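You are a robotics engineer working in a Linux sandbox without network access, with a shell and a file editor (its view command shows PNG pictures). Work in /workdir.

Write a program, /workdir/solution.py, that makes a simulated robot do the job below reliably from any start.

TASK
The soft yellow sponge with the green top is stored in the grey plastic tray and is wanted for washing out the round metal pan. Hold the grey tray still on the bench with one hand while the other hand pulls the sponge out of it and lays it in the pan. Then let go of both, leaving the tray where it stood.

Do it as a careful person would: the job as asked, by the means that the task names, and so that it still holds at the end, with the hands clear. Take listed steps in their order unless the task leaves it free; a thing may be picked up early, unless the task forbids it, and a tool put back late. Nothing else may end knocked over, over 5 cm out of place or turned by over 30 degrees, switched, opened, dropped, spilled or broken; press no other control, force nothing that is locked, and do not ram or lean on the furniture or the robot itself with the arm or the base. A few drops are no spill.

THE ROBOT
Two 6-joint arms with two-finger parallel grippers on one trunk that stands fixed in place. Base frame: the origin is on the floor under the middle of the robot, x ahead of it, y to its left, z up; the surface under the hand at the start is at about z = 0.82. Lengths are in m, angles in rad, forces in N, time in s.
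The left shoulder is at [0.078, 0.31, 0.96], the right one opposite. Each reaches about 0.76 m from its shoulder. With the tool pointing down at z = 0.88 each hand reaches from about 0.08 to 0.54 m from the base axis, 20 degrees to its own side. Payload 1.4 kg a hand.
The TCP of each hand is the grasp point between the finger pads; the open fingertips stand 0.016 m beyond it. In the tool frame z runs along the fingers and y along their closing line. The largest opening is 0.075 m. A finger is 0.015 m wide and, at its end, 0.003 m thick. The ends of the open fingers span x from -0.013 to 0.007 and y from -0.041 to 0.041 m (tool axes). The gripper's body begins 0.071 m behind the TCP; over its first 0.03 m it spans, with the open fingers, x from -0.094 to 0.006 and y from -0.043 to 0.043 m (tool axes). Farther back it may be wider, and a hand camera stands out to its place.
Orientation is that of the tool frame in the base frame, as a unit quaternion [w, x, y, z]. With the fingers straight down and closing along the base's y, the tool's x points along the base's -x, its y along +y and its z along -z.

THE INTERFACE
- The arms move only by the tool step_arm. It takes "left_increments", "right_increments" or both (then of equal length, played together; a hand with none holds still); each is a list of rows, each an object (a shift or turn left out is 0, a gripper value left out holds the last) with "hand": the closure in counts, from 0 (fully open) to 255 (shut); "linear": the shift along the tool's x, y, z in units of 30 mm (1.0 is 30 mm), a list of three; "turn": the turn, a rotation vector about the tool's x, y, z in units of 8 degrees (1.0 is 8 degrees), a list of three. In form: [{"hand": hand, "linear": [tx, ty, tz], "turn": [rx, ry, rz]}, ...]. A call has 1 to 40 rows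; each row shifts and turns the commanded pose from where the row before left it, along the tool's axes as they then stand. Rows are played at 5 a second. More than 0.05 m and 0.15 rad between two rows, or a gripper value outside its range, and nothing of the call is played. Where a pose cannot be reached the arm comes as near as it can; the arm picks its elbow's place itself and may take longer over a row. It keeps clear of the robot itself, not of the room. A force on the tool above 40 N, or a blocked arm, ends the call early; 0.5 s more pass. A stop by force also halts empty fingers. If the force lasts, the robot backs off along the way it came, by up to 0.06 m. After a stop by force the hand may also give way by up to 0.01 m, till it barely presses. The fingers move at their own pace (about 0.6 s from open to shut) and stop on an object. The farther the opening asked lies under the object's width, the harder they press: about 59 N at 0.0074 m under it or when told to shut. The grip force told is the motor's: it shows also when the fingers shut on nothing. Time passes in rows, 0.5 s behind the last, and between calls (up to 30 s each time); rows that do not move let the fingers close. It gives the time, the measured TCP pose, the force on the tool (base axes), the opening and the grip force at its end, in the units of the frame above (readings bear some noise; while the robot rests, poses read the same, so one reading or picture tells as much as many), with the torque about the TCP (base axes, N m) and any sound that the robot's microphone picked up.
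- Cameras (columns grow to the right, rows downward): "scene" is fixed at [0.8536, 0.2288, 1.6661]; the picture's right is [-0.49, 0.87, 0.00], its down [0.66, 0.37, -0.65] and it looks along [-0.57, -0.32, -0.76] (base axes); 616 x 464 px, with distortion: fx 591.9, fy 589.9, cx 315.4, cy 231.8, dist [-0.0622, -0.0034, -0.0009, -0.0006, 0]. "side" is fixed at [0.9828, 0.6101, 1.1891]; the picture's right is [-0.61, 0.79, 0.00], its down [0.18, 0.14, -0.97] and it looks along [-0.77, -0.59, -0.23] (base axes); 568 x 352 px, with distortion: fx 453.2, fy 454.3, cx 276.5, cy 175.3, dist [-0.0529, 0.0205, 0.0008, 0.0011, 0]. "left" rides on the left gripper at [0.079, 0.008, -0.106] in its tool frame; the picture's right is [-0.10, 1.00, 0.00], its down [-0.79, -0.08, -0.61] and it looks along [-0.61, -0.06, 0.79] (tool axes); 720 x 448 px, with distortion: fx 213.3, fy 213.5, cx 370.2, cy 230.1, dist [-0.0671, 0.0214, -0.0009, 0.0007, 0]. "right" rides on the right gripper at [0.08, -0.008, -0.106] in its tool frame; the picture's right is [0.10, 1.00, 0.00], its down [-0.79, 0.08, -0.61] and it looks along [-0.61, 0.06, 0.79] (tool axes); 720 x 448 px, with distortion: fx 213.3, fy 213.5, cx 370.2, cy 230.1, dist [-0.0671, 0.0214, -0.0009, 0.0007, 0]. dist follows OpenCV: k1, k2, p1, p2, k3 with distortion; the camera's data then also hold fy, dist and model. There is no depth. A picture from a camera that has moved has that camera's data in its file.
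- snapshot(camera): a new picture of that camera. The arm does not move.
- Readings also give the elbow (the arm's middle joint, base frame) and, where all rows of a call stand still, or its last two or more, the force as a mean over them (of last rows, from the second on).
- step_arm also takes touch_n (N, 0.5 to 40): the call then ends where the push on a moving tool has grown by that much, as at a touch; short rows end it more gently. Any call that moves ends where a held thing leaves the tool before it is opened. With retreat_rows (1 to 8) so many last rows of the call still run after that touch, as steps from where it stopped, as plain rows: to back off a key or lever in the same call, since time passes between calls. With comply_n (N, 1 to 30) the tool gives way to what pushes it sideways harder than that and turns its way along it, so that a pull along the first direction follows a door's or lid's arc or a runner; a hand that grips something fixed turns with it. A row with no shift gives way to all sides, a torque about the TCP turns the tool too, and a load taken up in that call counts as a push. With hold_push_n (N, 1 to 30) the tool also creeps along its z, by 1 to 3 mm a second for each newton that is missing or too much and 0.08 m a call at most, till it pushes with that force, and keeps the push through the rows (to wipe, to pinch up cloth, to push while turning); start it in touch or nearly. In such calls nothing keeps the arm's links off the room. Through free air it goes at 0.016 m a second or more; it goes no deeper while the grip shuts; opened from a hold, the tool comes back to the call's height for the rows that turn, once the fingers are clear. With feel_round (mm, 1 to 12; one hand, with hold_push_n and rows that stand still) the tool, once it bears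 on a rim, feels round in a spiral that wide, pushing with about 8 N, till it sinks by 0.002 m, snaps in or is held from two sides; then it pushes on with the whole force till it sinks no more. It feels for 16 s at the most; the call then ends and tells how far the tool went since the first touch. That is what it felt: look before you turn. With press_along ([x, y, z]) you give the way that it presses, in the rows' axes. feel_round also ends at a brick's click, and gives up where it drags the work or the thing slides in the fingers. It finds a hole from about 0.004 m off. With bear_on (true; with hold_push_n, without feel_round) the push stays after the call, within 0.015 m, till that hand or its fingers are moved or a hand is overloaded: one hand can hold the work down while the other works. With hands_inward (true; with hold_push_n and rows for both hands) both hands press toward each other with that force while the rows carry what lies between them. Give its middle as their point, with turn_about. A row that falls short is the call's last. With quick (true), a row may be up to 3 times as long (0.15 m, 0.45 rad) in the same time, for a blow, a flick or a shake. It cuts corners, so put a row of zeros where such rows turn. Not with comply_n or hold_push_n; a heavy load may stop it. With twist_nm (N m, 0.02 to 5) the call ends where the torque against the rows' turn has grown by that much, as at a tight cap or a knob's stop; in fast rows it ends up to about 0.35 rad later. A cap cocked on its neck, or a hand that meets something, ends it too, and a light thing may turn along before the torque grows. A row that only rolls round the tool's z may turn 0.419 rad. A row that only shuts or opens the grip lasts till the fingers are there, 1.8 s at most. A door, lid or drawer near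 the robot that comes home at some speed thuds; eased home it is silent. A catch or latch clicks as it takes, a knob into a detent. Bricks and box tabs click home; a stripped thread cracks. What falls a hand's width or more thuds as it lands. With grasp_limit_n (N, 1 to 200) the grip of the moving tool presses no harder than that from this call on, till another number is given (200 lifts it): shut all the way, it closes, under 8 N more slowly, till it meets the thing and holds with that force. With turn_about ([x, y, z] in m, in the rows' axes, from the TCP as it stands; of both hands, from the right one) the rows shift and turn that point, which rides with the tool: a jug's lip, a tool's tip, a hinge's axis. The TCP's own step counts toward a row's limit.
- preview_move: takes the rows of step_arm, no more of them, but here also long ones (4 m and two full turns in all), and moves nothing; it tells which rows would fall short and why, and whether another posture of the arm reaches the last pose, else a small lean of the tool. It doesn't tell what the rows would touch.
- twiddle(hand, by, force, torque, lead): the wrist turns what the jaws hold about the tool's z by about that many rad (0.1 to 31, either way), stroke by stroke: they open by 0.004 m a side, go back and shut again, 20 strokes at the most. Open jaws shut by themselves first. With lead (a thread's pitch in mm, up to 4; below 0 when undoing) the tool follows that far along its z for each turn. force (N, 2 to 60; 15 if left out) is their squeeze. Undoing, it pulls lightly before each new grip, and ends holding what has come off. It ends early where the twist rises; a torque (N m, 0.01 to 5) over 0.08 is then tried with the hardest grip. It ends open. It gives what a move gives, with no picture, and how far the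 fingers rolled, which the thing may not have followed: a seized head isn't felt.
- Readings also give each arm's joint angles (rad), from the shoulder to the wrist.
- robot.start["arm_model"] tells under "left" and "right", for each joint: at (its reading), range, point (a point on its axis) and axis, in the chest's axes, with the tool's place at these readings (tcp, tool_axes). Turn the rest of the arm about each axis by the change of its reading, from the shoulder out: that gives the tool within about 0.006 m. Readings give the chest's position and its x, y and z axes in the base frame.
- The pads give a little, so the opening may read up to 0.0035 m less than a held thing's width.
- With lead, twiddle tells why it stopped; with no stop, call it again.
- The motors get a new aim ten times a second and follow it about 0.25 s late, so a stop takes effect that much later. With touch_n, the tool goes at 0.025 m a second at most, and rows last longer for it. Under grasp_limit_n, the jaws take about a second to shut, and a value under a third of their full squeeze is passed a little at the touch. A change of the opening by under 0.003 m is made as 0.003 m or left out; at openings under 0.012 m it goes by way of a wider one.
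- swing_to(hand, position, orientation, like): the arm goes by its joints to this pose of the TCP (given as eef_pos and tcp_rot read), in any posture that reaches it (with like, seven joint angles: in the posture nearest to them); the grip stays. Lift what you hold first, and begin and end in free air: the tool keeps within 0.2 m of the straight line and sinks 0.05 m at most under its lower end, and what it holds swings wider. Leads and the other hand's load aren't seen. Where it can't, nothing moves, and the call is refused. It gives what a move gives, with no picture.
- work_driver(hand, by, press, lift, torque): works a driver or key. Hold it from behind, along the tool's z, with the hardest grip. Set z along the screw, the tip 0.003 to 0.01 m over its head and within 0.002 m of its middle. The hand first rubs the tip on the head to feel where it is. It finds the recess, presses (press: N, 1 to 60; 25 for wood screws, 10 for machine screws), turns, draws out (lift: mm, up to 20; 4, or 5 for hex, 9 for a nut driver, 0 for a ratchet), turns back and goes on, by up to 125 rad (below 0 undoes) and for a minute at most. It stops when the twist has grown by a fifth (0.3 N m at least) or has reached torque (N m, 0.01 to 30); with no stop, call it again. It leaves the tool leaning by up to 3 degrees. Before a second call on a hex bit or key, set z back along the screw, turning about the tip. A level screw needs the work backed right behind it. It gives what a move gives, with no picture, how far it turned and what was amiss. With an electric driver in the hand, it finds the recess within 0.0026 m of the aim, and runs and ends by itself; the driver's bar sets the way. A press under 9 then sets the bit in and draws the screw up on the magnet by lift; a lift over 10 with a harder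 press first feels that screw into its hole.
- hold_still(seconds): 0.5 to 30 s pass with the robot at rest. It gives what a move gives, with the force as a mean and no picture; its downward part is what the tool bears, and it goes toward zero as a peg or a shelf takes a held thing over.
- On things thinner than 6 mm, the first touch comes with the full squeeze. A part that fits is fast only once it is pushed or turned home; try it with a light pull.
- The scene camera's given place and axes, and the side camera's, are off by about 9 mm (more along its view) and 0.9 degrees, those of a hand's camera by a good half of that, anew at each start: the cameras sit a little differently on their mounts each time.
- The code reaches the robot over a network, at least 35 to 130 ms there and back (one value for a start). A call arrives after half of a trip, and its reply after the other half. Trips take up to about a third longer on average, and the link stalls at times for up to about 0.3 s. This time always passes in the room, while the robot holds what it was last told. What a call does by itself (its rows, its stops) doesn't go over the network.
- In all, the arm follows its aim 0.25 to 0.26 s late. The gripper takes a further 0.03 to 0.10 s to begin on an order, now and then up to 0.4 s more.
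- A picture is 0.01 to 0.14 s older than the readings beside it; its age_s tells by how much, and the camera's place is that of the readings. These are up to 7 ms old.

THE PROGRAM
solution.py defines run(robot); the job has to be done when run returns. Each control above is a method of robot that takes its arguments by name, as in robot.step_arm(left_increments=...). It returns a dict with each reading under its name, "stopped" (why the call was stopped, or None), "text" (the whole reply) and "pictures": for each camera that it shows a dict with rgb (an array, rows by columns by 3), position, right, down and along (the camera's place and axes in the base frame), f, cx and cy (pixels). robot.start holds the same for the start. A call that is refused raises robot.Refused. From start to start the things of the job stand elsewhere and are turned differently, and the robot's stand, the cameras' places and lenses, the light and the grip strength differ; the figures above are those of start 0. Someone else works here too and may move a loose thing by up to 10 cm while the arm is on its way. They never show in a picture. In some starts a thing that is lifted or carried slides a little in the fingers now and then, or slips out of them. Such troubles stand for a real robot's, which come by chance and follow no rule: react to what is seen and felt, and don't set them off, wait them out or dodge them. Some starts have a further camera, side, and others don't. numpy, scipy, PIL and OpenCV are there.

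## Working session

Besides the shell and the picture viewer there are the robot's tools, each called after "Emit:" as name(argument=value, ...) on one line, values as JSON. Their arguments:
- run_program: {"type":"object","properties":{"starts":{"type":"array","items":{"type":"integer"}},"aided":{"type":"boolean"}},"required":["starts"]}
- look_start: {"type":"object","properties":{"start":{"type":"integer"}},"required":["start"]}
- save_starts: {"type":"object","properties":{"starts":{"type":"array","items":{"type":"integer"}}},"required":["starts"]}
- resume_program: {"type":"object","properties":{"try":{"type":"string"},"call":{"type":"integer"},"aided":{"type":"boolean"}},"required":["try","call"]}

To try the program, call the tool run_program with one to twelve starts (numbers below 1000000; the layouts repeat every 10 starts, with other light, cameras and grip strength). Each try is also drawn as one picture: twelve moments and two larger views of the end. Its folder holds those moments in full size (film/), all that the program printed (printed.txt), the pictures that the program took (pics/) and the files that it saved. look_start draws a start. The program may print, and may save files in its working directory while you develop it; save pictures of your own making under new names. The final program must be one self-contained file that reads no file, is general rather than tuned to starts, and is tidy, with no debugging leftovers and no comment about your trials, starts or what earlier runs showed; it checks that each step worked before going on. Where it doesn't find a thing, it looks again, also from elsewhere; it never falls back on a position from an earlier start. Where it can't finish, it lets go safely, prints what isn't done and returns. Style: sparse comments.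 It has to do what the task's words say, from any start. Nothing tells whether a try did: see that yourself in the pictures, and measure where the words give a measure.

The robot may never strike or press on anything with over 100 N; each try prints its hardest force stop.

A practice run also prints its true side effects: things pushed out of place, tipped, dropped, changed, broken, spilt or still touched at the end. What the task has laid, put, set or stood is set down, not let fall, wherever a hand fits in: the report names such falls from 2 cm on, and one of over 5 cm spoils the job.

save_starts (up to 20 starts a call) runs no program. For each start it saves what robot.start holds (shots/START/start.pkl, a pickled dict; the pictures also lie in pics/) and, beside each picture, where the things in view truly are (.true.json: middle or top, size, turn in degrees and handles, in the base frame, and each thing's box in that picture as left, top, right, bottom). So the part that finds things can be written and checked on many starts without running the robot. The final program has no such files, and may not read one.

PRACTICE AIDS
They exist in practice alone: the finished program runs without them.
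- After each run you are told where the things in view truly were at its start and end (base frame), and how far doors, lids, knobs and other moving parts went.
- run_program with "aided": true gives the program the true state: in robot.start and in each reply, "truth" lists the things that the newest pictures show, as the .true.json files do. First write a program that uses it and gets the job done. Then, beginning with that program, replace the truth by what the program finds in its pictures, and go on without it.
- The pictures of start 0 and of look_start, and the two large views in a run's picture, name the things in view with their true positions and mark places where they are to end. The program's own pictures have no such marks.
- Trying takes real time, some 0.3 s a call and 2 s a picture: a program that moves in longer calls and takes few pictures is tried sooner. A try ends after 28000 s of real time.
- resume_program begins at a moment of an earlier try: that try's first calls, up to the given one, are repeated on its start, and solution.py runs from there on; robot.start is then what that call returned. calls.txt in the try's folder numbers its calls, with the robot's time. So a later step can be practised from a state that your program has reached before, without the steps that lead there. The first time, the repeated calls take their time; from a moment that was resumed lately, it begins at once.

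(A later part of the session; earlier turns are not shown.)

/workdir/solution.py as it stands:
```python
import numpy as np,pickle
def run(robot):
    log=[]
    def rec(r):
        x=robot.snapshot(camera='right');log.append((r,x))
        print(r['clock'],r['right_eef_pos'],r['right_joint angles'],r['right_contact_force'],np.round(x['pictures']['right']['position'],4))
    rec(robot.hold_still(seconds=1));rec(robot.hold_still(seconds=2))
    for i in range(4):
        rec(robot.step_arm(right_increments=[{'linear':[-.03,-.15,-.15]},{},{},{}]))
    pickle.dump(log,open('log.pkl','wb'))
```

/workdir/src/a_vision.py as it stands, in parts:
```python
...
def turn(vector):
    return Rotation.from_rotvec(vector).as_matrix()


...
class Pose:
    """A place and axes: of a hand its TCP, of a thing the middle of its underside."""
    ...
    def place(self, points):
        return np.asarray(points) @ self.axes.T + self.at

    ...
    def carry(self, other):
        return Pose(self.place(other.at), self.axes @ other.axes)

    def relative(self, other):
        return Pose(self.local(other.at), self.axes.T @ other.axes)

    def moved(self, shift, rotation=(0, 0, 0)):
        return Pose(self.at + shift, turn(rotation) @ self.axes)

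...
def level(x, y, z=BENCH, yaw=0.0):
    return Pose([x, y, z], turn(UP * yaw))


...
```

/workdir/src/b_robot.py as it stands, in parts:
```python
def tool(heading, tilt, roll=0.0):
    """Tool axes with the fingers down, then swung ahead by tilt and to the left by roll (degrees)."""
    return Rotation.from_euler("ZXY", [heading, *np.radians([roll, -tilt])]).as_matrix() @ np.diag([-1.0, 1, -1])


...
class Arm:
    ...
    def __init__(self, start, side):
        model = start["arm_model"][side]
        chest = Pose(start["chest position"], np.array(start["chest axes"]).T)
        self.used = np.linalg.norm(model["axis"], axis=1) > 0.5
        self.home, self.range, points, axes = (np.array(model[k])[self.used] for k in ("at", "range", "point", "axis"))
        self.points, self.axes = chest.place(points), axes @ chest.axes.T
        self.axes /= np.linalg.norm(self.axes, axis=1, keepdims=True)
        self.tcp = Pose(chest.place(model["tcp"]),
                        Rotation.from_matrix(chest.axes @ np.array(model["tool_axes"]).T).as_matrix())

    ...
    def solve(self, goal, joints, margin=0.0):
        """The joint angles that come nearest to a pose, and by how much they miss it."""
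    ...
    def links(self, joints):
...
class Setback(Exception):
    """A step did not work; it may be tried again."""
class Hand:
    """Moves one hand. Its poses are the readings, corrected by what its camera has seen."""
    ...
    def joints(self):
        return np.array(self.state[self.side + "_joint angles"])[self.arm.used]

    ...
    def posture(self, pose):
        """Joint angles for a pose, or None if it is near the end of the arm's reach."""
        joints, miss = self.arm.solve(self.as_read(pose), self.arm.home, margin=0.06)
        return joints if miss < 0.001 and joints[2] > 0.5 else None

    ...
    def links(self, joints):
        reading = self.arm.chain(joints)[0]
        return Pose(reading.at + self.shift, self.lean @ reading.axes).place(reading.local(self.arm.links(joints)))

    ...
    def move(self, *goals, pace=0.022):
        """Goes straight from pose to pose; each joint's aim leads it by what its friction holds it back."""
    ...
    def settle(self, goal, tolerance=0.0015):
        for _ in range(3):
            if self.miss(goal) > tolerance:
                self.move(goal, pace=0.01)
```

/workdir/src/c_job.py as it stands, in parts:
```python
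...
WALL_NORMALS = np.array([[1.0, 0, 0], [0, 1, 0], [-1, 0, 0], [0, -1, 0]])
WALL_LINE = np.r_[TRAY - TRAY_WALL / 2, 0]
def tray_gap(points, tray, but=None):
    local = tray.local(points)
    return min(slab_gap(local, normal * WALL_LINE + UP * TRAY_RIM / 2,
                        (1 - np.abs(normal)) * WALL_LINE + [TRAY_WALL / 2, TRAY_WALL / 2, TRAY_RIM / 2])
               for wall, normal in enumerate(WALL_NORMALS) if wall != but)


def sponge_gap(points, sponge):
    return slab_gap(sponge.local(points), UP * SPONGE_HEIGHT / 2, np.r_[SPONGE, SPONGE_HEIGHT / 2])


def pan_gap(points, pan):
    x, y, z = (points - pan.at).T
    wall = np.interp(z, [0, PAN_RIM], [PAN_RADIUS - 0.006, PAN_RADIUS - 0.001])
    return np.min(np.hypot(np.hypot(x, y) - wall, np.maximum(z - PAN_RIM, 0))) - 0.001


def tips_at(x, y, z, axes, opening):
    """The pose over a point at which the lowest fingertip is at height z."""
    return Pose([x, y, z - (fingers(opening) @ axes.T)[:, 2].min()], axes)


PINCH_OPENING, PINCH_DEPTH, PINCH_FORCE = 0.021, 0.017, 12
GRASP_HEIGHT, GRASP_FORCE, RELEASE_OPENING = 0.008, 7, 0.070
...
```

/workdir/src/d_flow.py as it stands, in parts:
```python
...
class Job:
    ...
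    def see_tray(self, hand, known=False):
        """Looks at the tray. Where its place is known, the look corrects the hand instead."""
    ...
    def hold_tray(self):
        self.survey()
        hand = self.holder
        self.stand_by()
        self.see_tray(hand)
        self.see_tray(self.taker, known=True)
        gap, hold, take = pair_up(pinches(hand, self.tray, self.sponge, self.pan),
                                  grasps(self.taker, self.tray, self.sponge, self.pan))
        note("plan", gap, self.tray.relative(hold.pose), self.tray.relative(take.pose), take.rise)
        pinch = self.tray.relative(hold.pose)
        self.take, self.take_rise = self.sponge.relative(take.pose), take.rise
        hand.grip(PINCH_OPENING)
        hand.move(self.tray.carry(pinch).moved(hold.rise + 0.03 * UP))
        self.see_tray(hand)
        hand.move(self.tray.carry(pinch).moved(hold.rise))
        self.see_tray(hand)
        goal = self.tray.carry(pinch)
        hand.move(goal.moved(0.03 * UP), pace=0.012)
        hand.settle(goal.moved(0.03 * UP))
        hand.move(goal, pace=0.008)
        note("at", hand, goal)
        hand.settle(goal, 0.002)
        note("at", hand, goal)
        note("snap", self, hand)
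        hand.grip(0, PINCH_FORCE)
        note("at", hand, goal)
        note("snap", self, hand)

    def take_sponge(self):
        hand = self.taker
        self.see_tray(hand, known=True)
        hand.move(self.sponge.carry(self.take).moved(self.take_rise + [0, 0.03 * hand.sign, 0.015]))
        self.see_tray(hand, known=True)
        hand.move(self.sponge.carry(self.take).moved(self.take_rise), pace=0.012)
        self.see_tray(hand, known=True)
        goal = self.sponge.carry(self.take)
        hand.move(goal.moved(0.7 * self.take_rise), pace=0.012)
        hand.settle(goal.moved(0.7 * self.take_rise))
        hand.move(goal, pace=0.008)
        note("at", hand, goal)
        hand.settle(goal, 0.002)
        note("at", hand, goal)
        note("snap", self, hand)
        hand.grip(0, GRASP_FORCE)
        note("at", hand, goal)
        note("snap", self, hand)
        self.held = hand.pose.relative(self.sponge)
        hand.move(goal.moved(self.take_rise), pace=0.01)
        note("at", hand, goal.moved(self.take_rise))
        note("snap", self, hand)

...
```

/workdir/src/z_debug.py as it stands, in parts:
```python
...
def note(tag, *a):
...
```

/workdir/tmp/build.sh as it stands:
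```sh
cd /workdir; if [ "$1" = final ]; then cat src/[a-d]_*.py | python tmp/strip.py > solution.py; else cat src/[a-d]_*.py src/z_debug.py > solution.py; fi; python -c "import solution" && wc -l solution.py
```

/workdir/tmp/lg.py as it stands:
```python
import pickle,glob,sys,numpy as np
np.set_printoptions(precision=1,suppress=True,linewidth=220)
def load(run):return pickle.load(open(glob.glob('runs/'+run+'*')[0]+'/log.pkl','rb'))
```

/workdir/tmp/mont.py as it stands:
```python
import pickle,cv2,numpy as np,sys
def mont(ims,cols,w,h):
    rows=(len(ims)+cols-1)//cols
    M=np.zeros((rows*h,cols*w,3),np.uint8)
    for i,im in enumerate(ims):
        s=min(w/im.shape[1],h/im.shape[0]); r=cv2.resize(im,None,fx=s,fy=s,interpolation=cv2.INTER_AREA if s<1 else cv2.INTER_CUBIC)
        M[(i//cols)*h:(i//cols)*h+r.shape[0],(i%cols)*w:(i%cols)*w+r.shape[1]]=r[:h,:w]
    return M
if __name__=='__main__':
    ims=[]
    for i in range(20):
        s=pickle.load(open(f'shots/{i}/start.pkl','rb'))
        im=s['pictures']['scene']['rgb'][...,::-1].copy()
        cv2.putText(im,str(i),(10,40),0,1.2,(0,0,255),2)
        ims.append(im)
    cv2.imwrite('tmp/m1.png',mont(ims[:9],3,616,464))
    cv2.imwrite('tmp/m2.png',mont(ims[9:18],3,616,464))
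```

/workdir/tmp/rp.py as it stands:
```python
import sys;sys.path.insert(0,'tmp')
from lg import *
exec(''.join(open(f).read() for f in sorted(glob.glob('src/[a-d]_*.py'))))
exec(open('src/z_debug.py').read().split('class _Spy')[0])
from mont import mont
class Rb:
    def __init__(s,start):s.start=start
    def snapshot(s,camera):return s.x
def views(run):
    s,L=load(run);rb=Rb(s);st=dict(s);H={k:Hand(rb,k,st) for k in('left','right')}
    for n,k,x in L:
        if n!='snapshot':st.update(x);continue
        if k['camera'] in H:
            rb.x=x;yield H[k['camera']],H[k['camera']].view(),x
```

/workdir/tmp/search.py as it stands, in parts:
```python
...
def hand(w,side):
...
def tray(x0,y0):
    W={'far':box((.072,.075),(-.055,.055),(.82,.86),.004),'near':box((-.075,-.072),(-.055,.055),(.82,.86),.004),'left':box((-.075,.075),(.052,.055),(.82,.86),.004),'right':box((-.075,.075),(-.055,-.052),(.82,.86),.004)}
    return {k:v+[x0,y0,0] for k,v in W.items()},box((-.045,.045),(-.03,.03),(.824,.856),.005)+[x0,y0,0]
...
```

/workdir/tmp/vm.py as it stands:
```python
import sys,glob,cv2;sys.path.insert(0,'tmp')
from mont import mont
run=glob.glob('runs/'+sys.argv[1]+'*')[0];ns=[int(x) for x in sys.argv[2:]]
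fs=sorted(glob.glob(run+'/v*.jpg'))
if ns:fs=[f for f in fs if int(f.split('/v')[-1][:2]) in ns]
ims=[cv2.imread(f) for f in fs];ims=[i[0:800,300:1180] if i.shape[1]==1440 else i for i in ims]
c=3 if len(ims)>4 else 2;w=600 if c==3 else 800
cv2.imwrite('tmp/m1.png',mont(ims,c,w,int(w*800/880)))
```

```bash
cd /workdir; python - <<'E'
s=open('src/b_robot.py').read()
s=s.replace("""        self.points, self.axes = chest.place(points)""","""        self.range[2, 0] = 0.5  # the elbow stays bent
        self.points, self.axes = chest.place(points)""")
s=s.replace("return joints if miss < 0.001 and joints[2] > 0.5 else None","return joints if miss < 0.001 and joints[2] > 0.72 else None")
open('src/b_robot.py','w').write(s)
s=open('src/c_job.py').read()
s=s[:s.index('PINCH_OPENING, PINCH_DEPTH')]+'''PINCH_OPENING, PINCH_DEPTH, PINCH_FORCE = 0.021, 0.015, 12
GRASP_HEIGHT, GRASP_FORCE, RELEASE_OPENING = 0.008, 7, 0.070


class Option:
    """A hand's pose for a step, the shifts that lead out from it, and the room that the arm takes up there."""

    def __init__(self, pose, exits, cloud, merit):
        self.pose, self.exits, self.cloud, self.merit = pose, exits, cloud, merit


def reachable(hand, pose, exits, opening, merit):
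    postures = []
    for shift in [0] + exits:
        postures.append(hand.posture(pose.moved(shift)))
        if postures[-1] is None:
            return []
    merit += 0.015 * min(min(joints[2] for joints in postures), 1.0)
    return [Option(pose, exits, np.vstack([pose.place(hand.shape(opening)), hand.links(postures[0])]), merit)]


def pinches(hand, tray, sponge, pan):
    """Ways to take the tray by one of its walls."""
    options, shape = [], hand.shape(PINCH_OPENING)
    for (wall, normal), way, spot, tilt in itertools.product(enumerate(WALL_NORMALS), (1, -1), (-1, 1), (15, 35, 48, 56)):
        along = way * np.cross(UP, normal)
        point = tray.place(normal * WALL_LINE + spot * along * (WALL_LINE - 0.026))
        axes = tool(np.arctan2(*(tray.axes @ along)[1::-1]), tilt)
        pose = tips_at(*point[:2], BENCH + TRAY_RIM - PINCH_DEPTH, axes, PINCH_OPENING)
        points = pose.place(shape)
        gap = min(tray_gap(points, tray, but=wall), sponge_gap(points, sponge) + 0.004,
                  pan_gap(points, pan) - 0.01, points[:, 2].min() - BENCH - 0.008)
        if gap > 0.002:
            options += reachable(hand, pose, [0.03 * UP, 0.08 * UP], TRAY_WALL, 0.5 * min(gap, 0.008))
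    return options


def grasps(hand, tray, sponge, pan):
    """Ways to take the sponge across its width that leave room to lay it in the pan."""
    options, shape = [], hand.shape(OPEN)
    for offset, tilt in itertools.product((-0.02, -0.01, 0, 0.01, 0.02), (8, 15, 22, 29, 36, 44)):
        laid = tips_at(offset, 0, GRASP_HEIGHT + TRAY_FLOOR, tool(0, tilt), OPEN)
        room = pan_gap(laid.place(hand.shape(RELEASE_OPENING)), level(0.002, 0, 0))
        for way, roll in itertools.product((0, np.pi), (0, -5 * hand.sign, -9 * hand.sign)):
            frame = sponge.carry(level(0, 0, 0, way))
            pose = frame.carry(tips_at(offset, 0, GRASP_HEIGHT, tool(0, tilt, roll), OPEN))
            rise = frame.axes @ [0.2, -np.tan(np.radians(roll)), 1] * 0.036
            points = pose.place(shape)
            gap = min(tray_gap(points, tray), pan_gap(points, pan))
            if gap > 0.001 and room > 0.003:
                merit = min(gap, 0.008) + min(room, 0.012) - 0.25 * abs(offset) - 0.0002 * abs(roll)
                options += reachable(hand, pose, [rise, rise + [0, 0.012 * hand.sign, 0.02]], OPEN, merit)
    return options


def pair_up(holds, takes):
    """The pinch and the grasp that are best together, with the two hands well apart."""
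    pairs = []
    for hold in holds:
        tree = cKDTree(hold.cloud)
        for take in takes:
            swept = np.vstack([take.cloud + shift for shift in [0] + take.exits])
            gap = min(tree.query(swept, distance_upper_bound=0.025)[0].min(), 0.025)
            if gap > 0.006:
                pairs.append((gap + hold.merit + take.merit, gap, hold, take))
    if not pairs:
        raise Setback("the hands cannot both get at the tray")
    return max(pairs, key=lambda pair: pair[0])[1:]
'''
open('src/c_job.py','w').write(s)
s=open('src/d_flow.py').read()
s=s.replace('take.rise)\n        pinch','take.exits[0])\n        pinch')
s=s.replace("self.sponge.relative(take.pose), take.rise","self.sponge.relative(take.pose), take.exits")
s=s.replace("""        hand.move(self.tray.carry(pinch).moved(hold.rise + 0.03 * UP))
        self.see_tray(hand)
        hand.move(self.tray.carry(pinch).moved(hold.rise))
        self.see_tray(hand)
""","""        hand.move(self.tray.carry(pinch).moved(hold.exits[1] + 0.02 * UP))
        self.see_tray(hand)
        hand.move(self.tray.carry(pinch).moved(hold.exits[1] - 0.01 * UP))
        self.see_tray(hand)
""")
s=s.replace("""        hand.move(self.sponge.carry(self.take).moved(self.take_rise + [0, 0.03 * hand.sign, 0.015]))
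        self.see_tray(hand, known=True)
        hand.move(self.sponge.carry(self.take).moved(self.take_rise), pace=0.012)
        self.see_tray(hand, known=True)
        goal = self.sponge.carry(self.take)
        hand.move(goal.moved(0.7 * self.take_rise), pace=0.012)
        hand.settle(goal.moved(0.7 * self.take_rise))
""","""        low, high = self.take_rise
        hand.move(self.sponge.carry(self.take).moved(high + [0, 0.025 * hand.sign, 0.015]))
        self.see_tray(hand, known=True)
        hand.move(self.sponge.carry(self.take).moved(high), pace=0.012)
        self.see_tray(hand, known=True)
        goal = self.sponge.carry(self.take)
        hand.move(goal.moved(low), pace=0.012)
        self.see_tray(hand, known=True)
        goal = self.sponge.carry(self.take)
        hand.settle(goal.moved(low))
""")
s=s.replace("""        hand.move(goal.moved(self.take_rise), pace=0.01)
        note("at", hand, goal.moved(self.take_rise))""","""        hand.move(goal.moved(low), goal.moved(high), pace=0.01)
        note("at", hand, goal.moved(high))""")
open('src/d_flow.py','w').write(s)
E
sh tmp/build.sh
```

```text
893 solution.py
```

Emit:
run_program(starts=[0], aided=true)

```text
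start 0: the program ran to its end; ended at 60 s after 48 calls; force stops 0; side effects: none; picture: runs/008_start0/film.png
truly, at the start (base frame, m): parts tray middle [0.392, 0.12, 0.84], turned 0.0 degrees; sponge middle [0.393, 0.12, 0.84]; soil pan middle [0.418, -0.186, 0.845], turned -18.0 degrees; battery cell middle [0.552, -0.22, 0.852], turned -70.0 degrees; circuit board middle [0.592, -0.1, 0.828], turned -89.0 degrees; red servo horn middle [0.593, 0.346, 0.863], turned to 50.0 degrees (shut -80.0, open 80.0); servo middle [0.59, 0.36, 0.838], turned -96.0 degrees; circuit board middle [0.592, 0.0, 0.828], turned -90.0 degrees; battery cell middle [0.552, -0.4, 0.852], turned -70.0 degrees; blue servo horn middle [0.587, 0.265, 0.863], turned to -40.0 degrees (shut -80.0, open 80.0); servo middle [0.59, 0.28, 0.838], turned -86.0 degrees; board programmer flash key middle [0.692, -0.125, 0.865], slid to -0.0 (shut 0.0, open 0.003); circuit board middle [0.592, 0.1, 0.828], turned -92.0 degrees; cell tester contact arm middle [0.724, -0.25, 0.935], turned to 110.0 degrees (shut 0.0, open 110.0)
truly, at the end (base frame, m): parts tray middle [0.391, 0.12, 0.84], turned -1.0 degrees; sponge middle [0.411, -0.187, 0.84]; soil pan middle [0.418, -0.186, 0.845], turned -18.0 degrees; battery cell middle [0.552, -0.22, 0.852], turned -70.0 degrees; circuit board middle [0.592, -0.1, 0.828], turned -89.0 degrees; blue servo horn middle [0.587, 0.265, 0.863], turned to -40.0 degrees (shut -80.0, open 80.0); battery cell middle [0.552, -0.4, 0.852], turned -70.0 degrees; circuit board middle [0.592, 0.1, 0.828], turned -92.0 degrees; servo middle [0.59, 0.28, 0.838], turned -86.0 degrees; circuit board middle [0.592, 0.0, 0.828], turned -90.0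 degrees; board programmer flash key middle [0.692, -0.125, 0.865], slid to -0.0 (shut 0.0, open 0.003); red servo horn middle [0.593, 0.346, 0.863], turned to 50.0 degrees (shut -80.0, open 80.0); cell tester contact arm middle [0.724, -0.25, 0.935], turned to 110.0 degrees (shut 0.0, open 110.0); servo middle [0.59, 0.36, 0.838], turned -96.0 degrees; cell tester test key middle [0.702, -0.33, 0.867], slid to -0.0 (shut 0.0, open 0.003); board programmer firmware dial middle [0.742, -0.106, 0.872], turned to 0.0 degrees (shut 0.0, open 120.0)
truly, parts that move: red servo horn turns from -80 (shut) to 80 (open) degrees: 50 at the start, 50 to 50 on the way, 50 at the end; blue servo horn turns from -80 (shut) to 80 (open) degrees: -40 at the start, -40 to -40 on the way, -40 at the end; board programmer flash key slides from 0 (shut) to 3 (open) mm: -0 at the start, -0 to -0 on the way, -0 at the end; cell tester contact arm turns from 0 (shut) to 110 (open) degrees: 110 at the start, 110 to 110 on the way, 110 at the end; board programmer safety lid turns from 0 (shut) to 100 (open) degrees: -0 at the start, -0 to -0 on the way, -0 at the end; board programmer firmware dial turns from 0 (shut) to 120 (open) degrees: 0 at the start, 0 to 0 on the way, 0 at the end; servo tester dial turns from 0 (shut) to 120 (open) degrees: 0 at the start, 0 to 0 on the way, 0 at the end; cell tester test key slides from 0 (shut) to 3 (open) mm: -0 at the start, -0 to -0 on the way, -0 at the end
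```

```bash
cd /workdir; cat runs/008_start0/notes.txt
```

```text
   TRUTH parts tray [392. 120. 840.] 0.0 0 
   TRUTH sponge [393. 120. 840.]   0.856
   TRUTH soil pan [ 418. -186.  845.] -18.0 0 
survey [398.5 116.3 829.4] r[ 0.   0.  -0.2] s0.99 [395.  114.9 816. ] r[-0.  -0.   0.4] s0.84 [ 430.  -188.5  831.4] r[-0.  0. -0.] s1.00
1 tray left [402.4 114.9 823.2] r[-1.  -0.5  2.7] s0.92 | sp [ 1.4 -1.3  3.8] r[-0.  0. -1.] s1.00
2 tray right [403.8 150.2 842.9] r[ 5.6 -2.6 -2.9] s0.98 | sp [1.9 0.7 4. ] r[-0.   0.  -0.9] s1.00
plan 16.0 [-47.5  53.5  38.9] [ -0.   0. -56.] [ 1.9  0.7 35.1] [ -0.9   9.  -15. ] [ 7.4 -5.5 36. ]
3 tray left [396.2 113.8 823.5] r[-1.2  0.2  2.6] s0.76 | sp [ 1.1 -1.7  3.8] r[ 0.   0.  -1.9] s0.98
4 tray left [396.3 117.  818.9] r[-1.3  1.1  1.3] s0.79 | sp [ 0.8 -2.2  3.8] r[-0.   0.  -1.4] s0.85
at left [ 0.5  0.1 -0.4] [-0.4  0.1 -0. ] F [-0.7 -0.7  1.9] w 21.2 0.0
at left [ 0.5  0.1 -0.4] [-0.4  0.1 -0. ] F [-0.7 -0.7  1.9] w 21.2 0.0
5 snap
   TRUTH sponge [386. 113. 841.]   0.857
at left [-0.9  0.7 -2.6] [-0.3  0.3 -0.1] F [ 0.4 -0.5  2.7] w 3.7 17.0
6 snap
7 tray right [400.8 117.7 821.3] r[-0.1 -0.   1.9] s0.97 | sp [-4.7 -6.1  3.9] r[-0.   0.  -8.5] s0.99
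8 tray right [401.8 113.2 824. ] r[-1.9  0.9  0.3] s0.96 | sp [-5.6 -7.2  3.6] r[ 0.   0.1 -9.2] s1.00
9 tray right [396.8 122.  818.8] r[0.7 0.1 1.5] s0.95 | sp [-5.7 -7.3  3.5] r[ 0.   0.1 -9.1] s0.97
10 tray right [398.  120.4 820.5] r[ 0.4 -0.1  1.4] s0.90 | sp [-5.5 -7.7  3.7] r[ 0.   0.1 -9. ] s1.00
at right [3.9 4.2 5. ] [ 1.1 -1.1 -0. ] F [3.7 3.2 3.7] w 74.9 0.0
   TRUTH sponge [384. 114. 841.]   0.858
   TRUTH sponge [385. 117. 840.]   0.856
at right [1.7 2.6 3. ] [ 0.8 -0.2 -0.2] F [-3.6 -3.9  1.5] w 74.9 0.0
11 snap
   TRUTH sponge [382. 114. 840.]   0.856
at right [-3.7 -1.4 -3.1] [-0.9  1.2 -0.3] F [-2.2 -3.2  0.9] w 49.9 4.3
12 snap
   TRUTH sponge [384.  93. 883.]   0.902
at right [ -5.2  -7.5 -12.3] [-1.9  1.3  0.2] F [2.9 5.5 0.7] w 45.5 5.2
13 snap
   TRUTH sponge [ 409. -102.  911.]   0.929
14 pan right [ 434.2 -193.7  822.2] r[ 0.7 -1.7 -0. ] s0.73
   TRUTH sponge [ 412. -178.  911.]   0.929
15 pan right [ 431.6 -204.   814.2] r[-0.3 -1.2 -0. ] s0.75
16 snap
   TRUTH sponge [ 411. -187.  896.]   0.913
   TRUTH sponge [ 412. -187.  841.]   0.858
at right [1.  0.8 0.8] [ 0.  -0.2  0.4] F [-0.5  0.2  2.1] w 45.5 5.3
17 snap
18 snap
19 snap
```

```bash
cd /workdir; python tmp/vm.py 008 3 4 5 6 7 10 11 12 13
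```

```text
(no output)
```

View /workdir/tmp/m1.png

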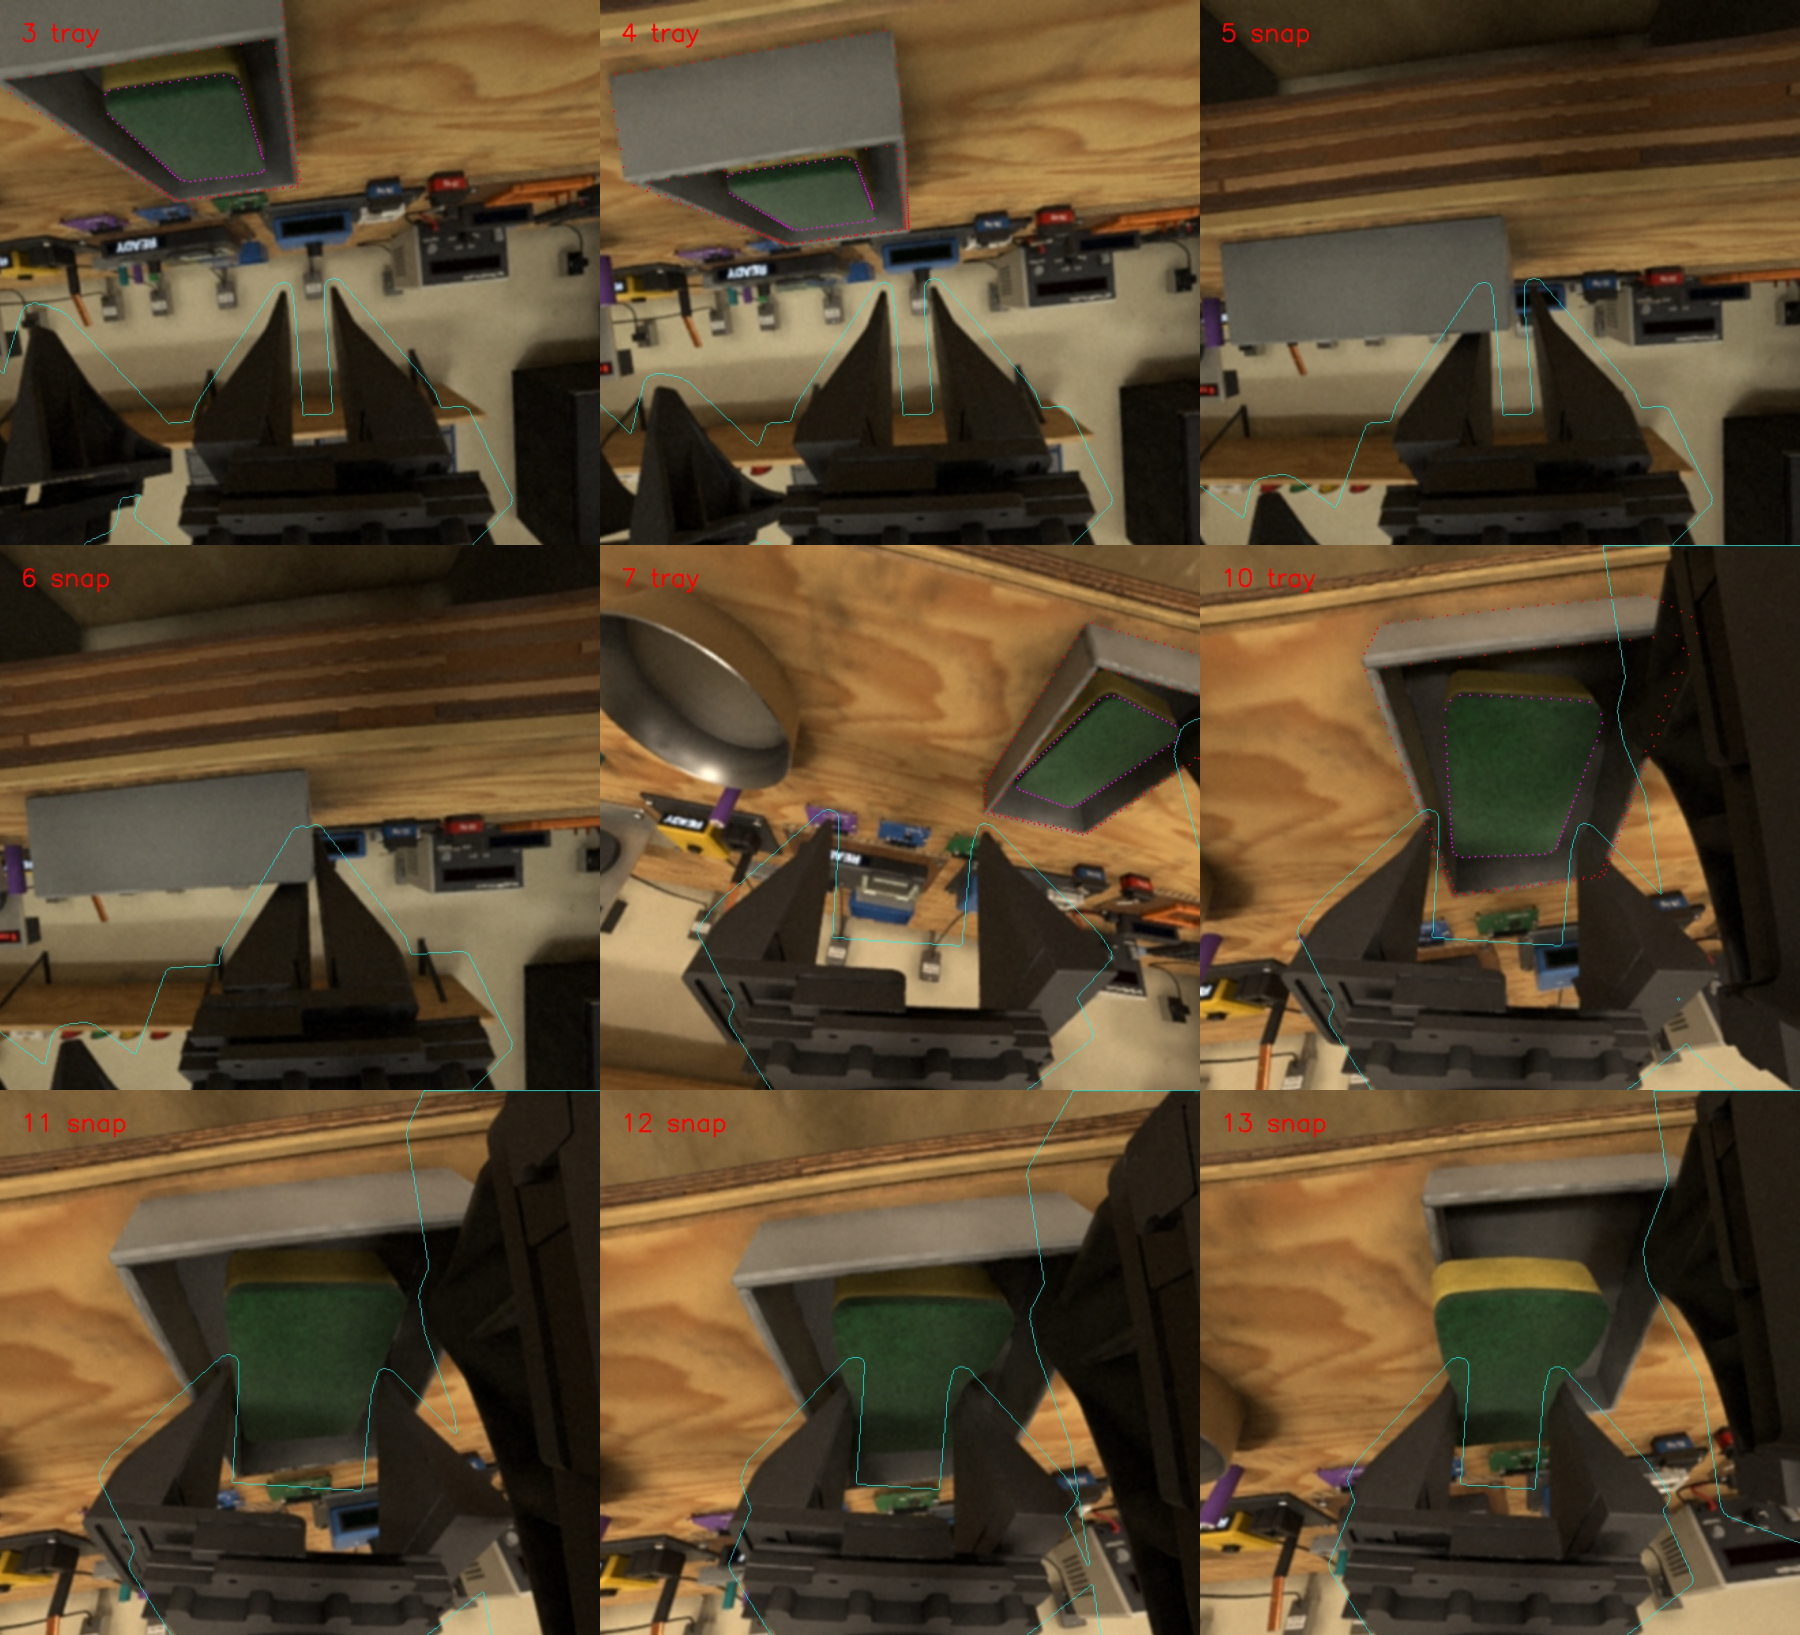

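```bash
cd /workdir; cat > tmp/lag.py <<'E'
exec(open('tmp/rp.py').read())
def lags(run,side):
    s,L=load(run);rb=Rb(s);st=dict(s);h=Hand(rb,side,st);aim=h.reading;q0=h.arm.solve(h.reading,h.joints)[0];out=[]
    for n,k,x in L:
        if n=='snapshot':continue
        st.update(x);rows=k.get(side+'_increments')
        if rows is None:
            q=h.arm.solve(h.reading,h.joints)[0]
            if np.abs(q-q0).max()>.002:print('   drift',(q-q0)*1000)
            q0=q;continue
        for r in rows:
            aim=Pose(aim.place(np.array(r.get('linear',[0,0,0]))*.03),aim.axes@turn(np.radians(np.array(r.get('turn',[0,0,0]))*8)))
        q=h.arm.solve(h.reading,h.joints)[0];qa=h.arm.solve(aim,q)[0]
        print('%5.1f %2d'%(x['clock'],len(rows)),'G' if 'hand' in rows[0] else ' ','dq',np.round((q-q0)*1000).astype(int),'lag',(qa-q)*1000,'q3 %.2f'%q[2],'F',np.array(x[side+'_contact_force']));q0=q
if __name__=='__main__':
    for side in sys.argv[2:]:lags(sys.argv[1],side);print()
E
python tmp/lag.py 008 right left
```

```text
  3.1  8   dq [ 383  166  -35 -465  388  312] lag [ 1.4 12.5 -7.7 -7.2  6.7  0.4] q3 1.41 F [-1.9 -3.9 -1.2]
   drift [ 0.3  1.2 -2.1  1.   0.1  0.3]
   drift [-0.4 -1.2  1.8 -2.2 -1.5 -0.4]
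 24.7  7   dq [ -36  329 -319  -27 -269  255] lag [ -4.5  19.5 -19.3   9.5  -6.1   1.7] q3 1.09 F [-5.1 -4.8 -1. ]
 26.2  4   dq [  26  167 -264  160   25   49] lag [ 3.6 11.2 -2.6  4.1  5.2  5.6] q3 0.82 F [-4.4 -7.  -2.7]
 28.0  5   dq [ 18  34  48 -87  -9  15] lag [ 3.6  5.1  6.6 -7.4 -4.5  6. ] q3 0.87 F [1.4 1.9 1.7]
 29.3  3   dq [  0 -16  17 -15  -2  -3] lag [  2.9 -18.9  -1.2  -5.6  -4.   -3.2] q3 0.89 F [5.1 5.6 0.6]
 30.1  3   dq [-1  0 -5  3 -1 -2] lag [  2.8 -19.7 -19.9   6.1  -2.   -2. ] q3 0.88 F [-0.6 -0.6 -2.5]
 32.1  7   dq [  19   -3  132 -157   14   20] lag [ 1.8  9.7  0.5 11.2  4.8  5. ] q3 1.01 F [3.7 3.2 3.7]
 33.3  3   dq [ 0  0  1  4 -4  3] lag [  0.7  15.2   2.6  38.2 -10.7   1.2] q3 1.02 F [1.1 0.1 2.9]
 34.5  3   dq [  0  -2   4  -1  -1 -10] lag [ -0.1  22.4   0.5  53.5 -12.2  -0.2] q3 1.02 F [-1.7 -2.8  1.9]
 35.7  3   dq [-2  6 -8 10 -6 10] lag [  1.   23.8 -10.8  59.2  -7.5   4.5] q3 1.01 F [-3.6 -3.9  1.5]
 39.5  8 G dq [  2  15 -12  35  -2   5] lag [-1.3  9.   0.7 24.4 -5.1 -0.1] q3 1.00 F [-2.2 -3.2  0.9]
 42.2 10   dq [-37 -68 -68 145  -6 -46] lag [ -5.2 -13.6 -24.5  26.1  -3.2  -2.1] q3 0.93 F [2.9 5.5 0.7]
 45.4 12   dq [-411 -488  682 -232 -128 -379] lag [ -4.9 -20.8   0.3  -4.9 -12.6  -2.1] q3 1.62 F [4.  3.5 1.1]
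 47.4  6   dq [-213 -118  162  -71  -80 -199] lag [ -5.1 -15.2  -6.3   0.7 -13.5  -2. ] q3 1.78 F [3.9 2.5 1.5]
 49.1  4   dq [-17  -7  71 -75   6 -22] lag [ -4.3 -19.4   3.5  -6.5  -1.6   2.5] q3 1.85 F [3.5 0.8 0. ]
 50.3  3   dq [ -1  -9  17 -13  -1  10] lag [ -2.6 -14.2  -3.8  -0.8  -1.9   5.4] q3 1.86 F [4.  1.7 0.2]
 52.9 10   dq [   3   84  132 -215   -1  -11] lag [ 1.8  9.2  0.1 -0.5 -0.8  3. ] q3 2.00 F [-0.5  0.2  2.1]
 54.3  2 G dq [ 1  2  2 -1  4  2] lag [ 0.5  7.6 -2.  -0.1 -4.7  0.5] q3 2.00 F [-0.6 -0.5  1.4]
 56.8  9   dq [  -5 -100 -215  314   -9    1] lag [ -3.9 -14.8 -16.3   9.8 -11.4  10.4] q3 1.78 F [ 0.8 -0.3 -2.1]
   drift [ 0.2 -1.7  1.6 -2.1  0.8  0.4]

  5.8 10   dq [ 776 -267  434 -663  123  737] lag [ 1.6  5.6 10.  -8.   6.   6.4] q3 2.02 F [ 0.4 -0.9  1.1]
 11.5  2 G dq [-1  1  4 -3  0  2] lag [ 2.4  5.1  5.5 -4.9  6.3  4.8] q3 2.03 F [-0.1 -0.6  2. ]
 13.7  8   dq [ 383 -226  437 -583  425  217] lag [  1.3   2.    5.6 -16.4   4.8  -1. ] q3 2.46 F [ 2.9 -2.   1.2]
 15.4  4   dq [   1   58  103 -143  -21    5] lag [  0.4  11.8   5.  -13.1  -2.6   2.8] q3 2.57 F [-0.4  0.3  2. ]
 17.4  6   dq [ -49   89  120 -234  -62  -27] lag [-5.9  8.1  3.1 -7.  -8.9 -2.6] q3 2.69 F [-1.1 -0.5  2.8]
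 19.3  6   dq [  -6  119   68 -189  -15    3] lag [-0.   6.6  2.  -2.3  0.1  4.7] q3 2.75 F [-0.7 -0.7  1.9]
 22.4  8 G dq [-1  3  6 -5 -3  0] lag [ 0.6  3.6 -4.   2.8  3.1  4.9] q3 2.76 F [ 0.4 -0.5  2.7]
   drift [ 0.7  0.7  2.  -5.2  1.6 -0.7]
   drift [-0.4 -0.5 -0.8  3.2 -3.  -2.9]
   drift [-0.  -0.5  2.  -2.7 -2.5 -1.4]
   drift [ 1.   1.  -1.3  1.3  2.4  0.1]
 58.2  2 G dq [1 0 0 0 1 1] lag [-2.2  2.5 -5.5  5.5  3.6  8.8] q3 2.76 F [-0.2  1.1  0. ]
 60.4  8   dq [   0 -251 -195  434    0    8] lag [-2.2 -6.7 -7.7  0.9  3.6  0.7] q3 2.57 F [ 0.7 -0.3 -2.2]
```

```bash
cd /workdir; python tmp/vm.py 008 14 15 17 18 19
```

```text
(no output)
```

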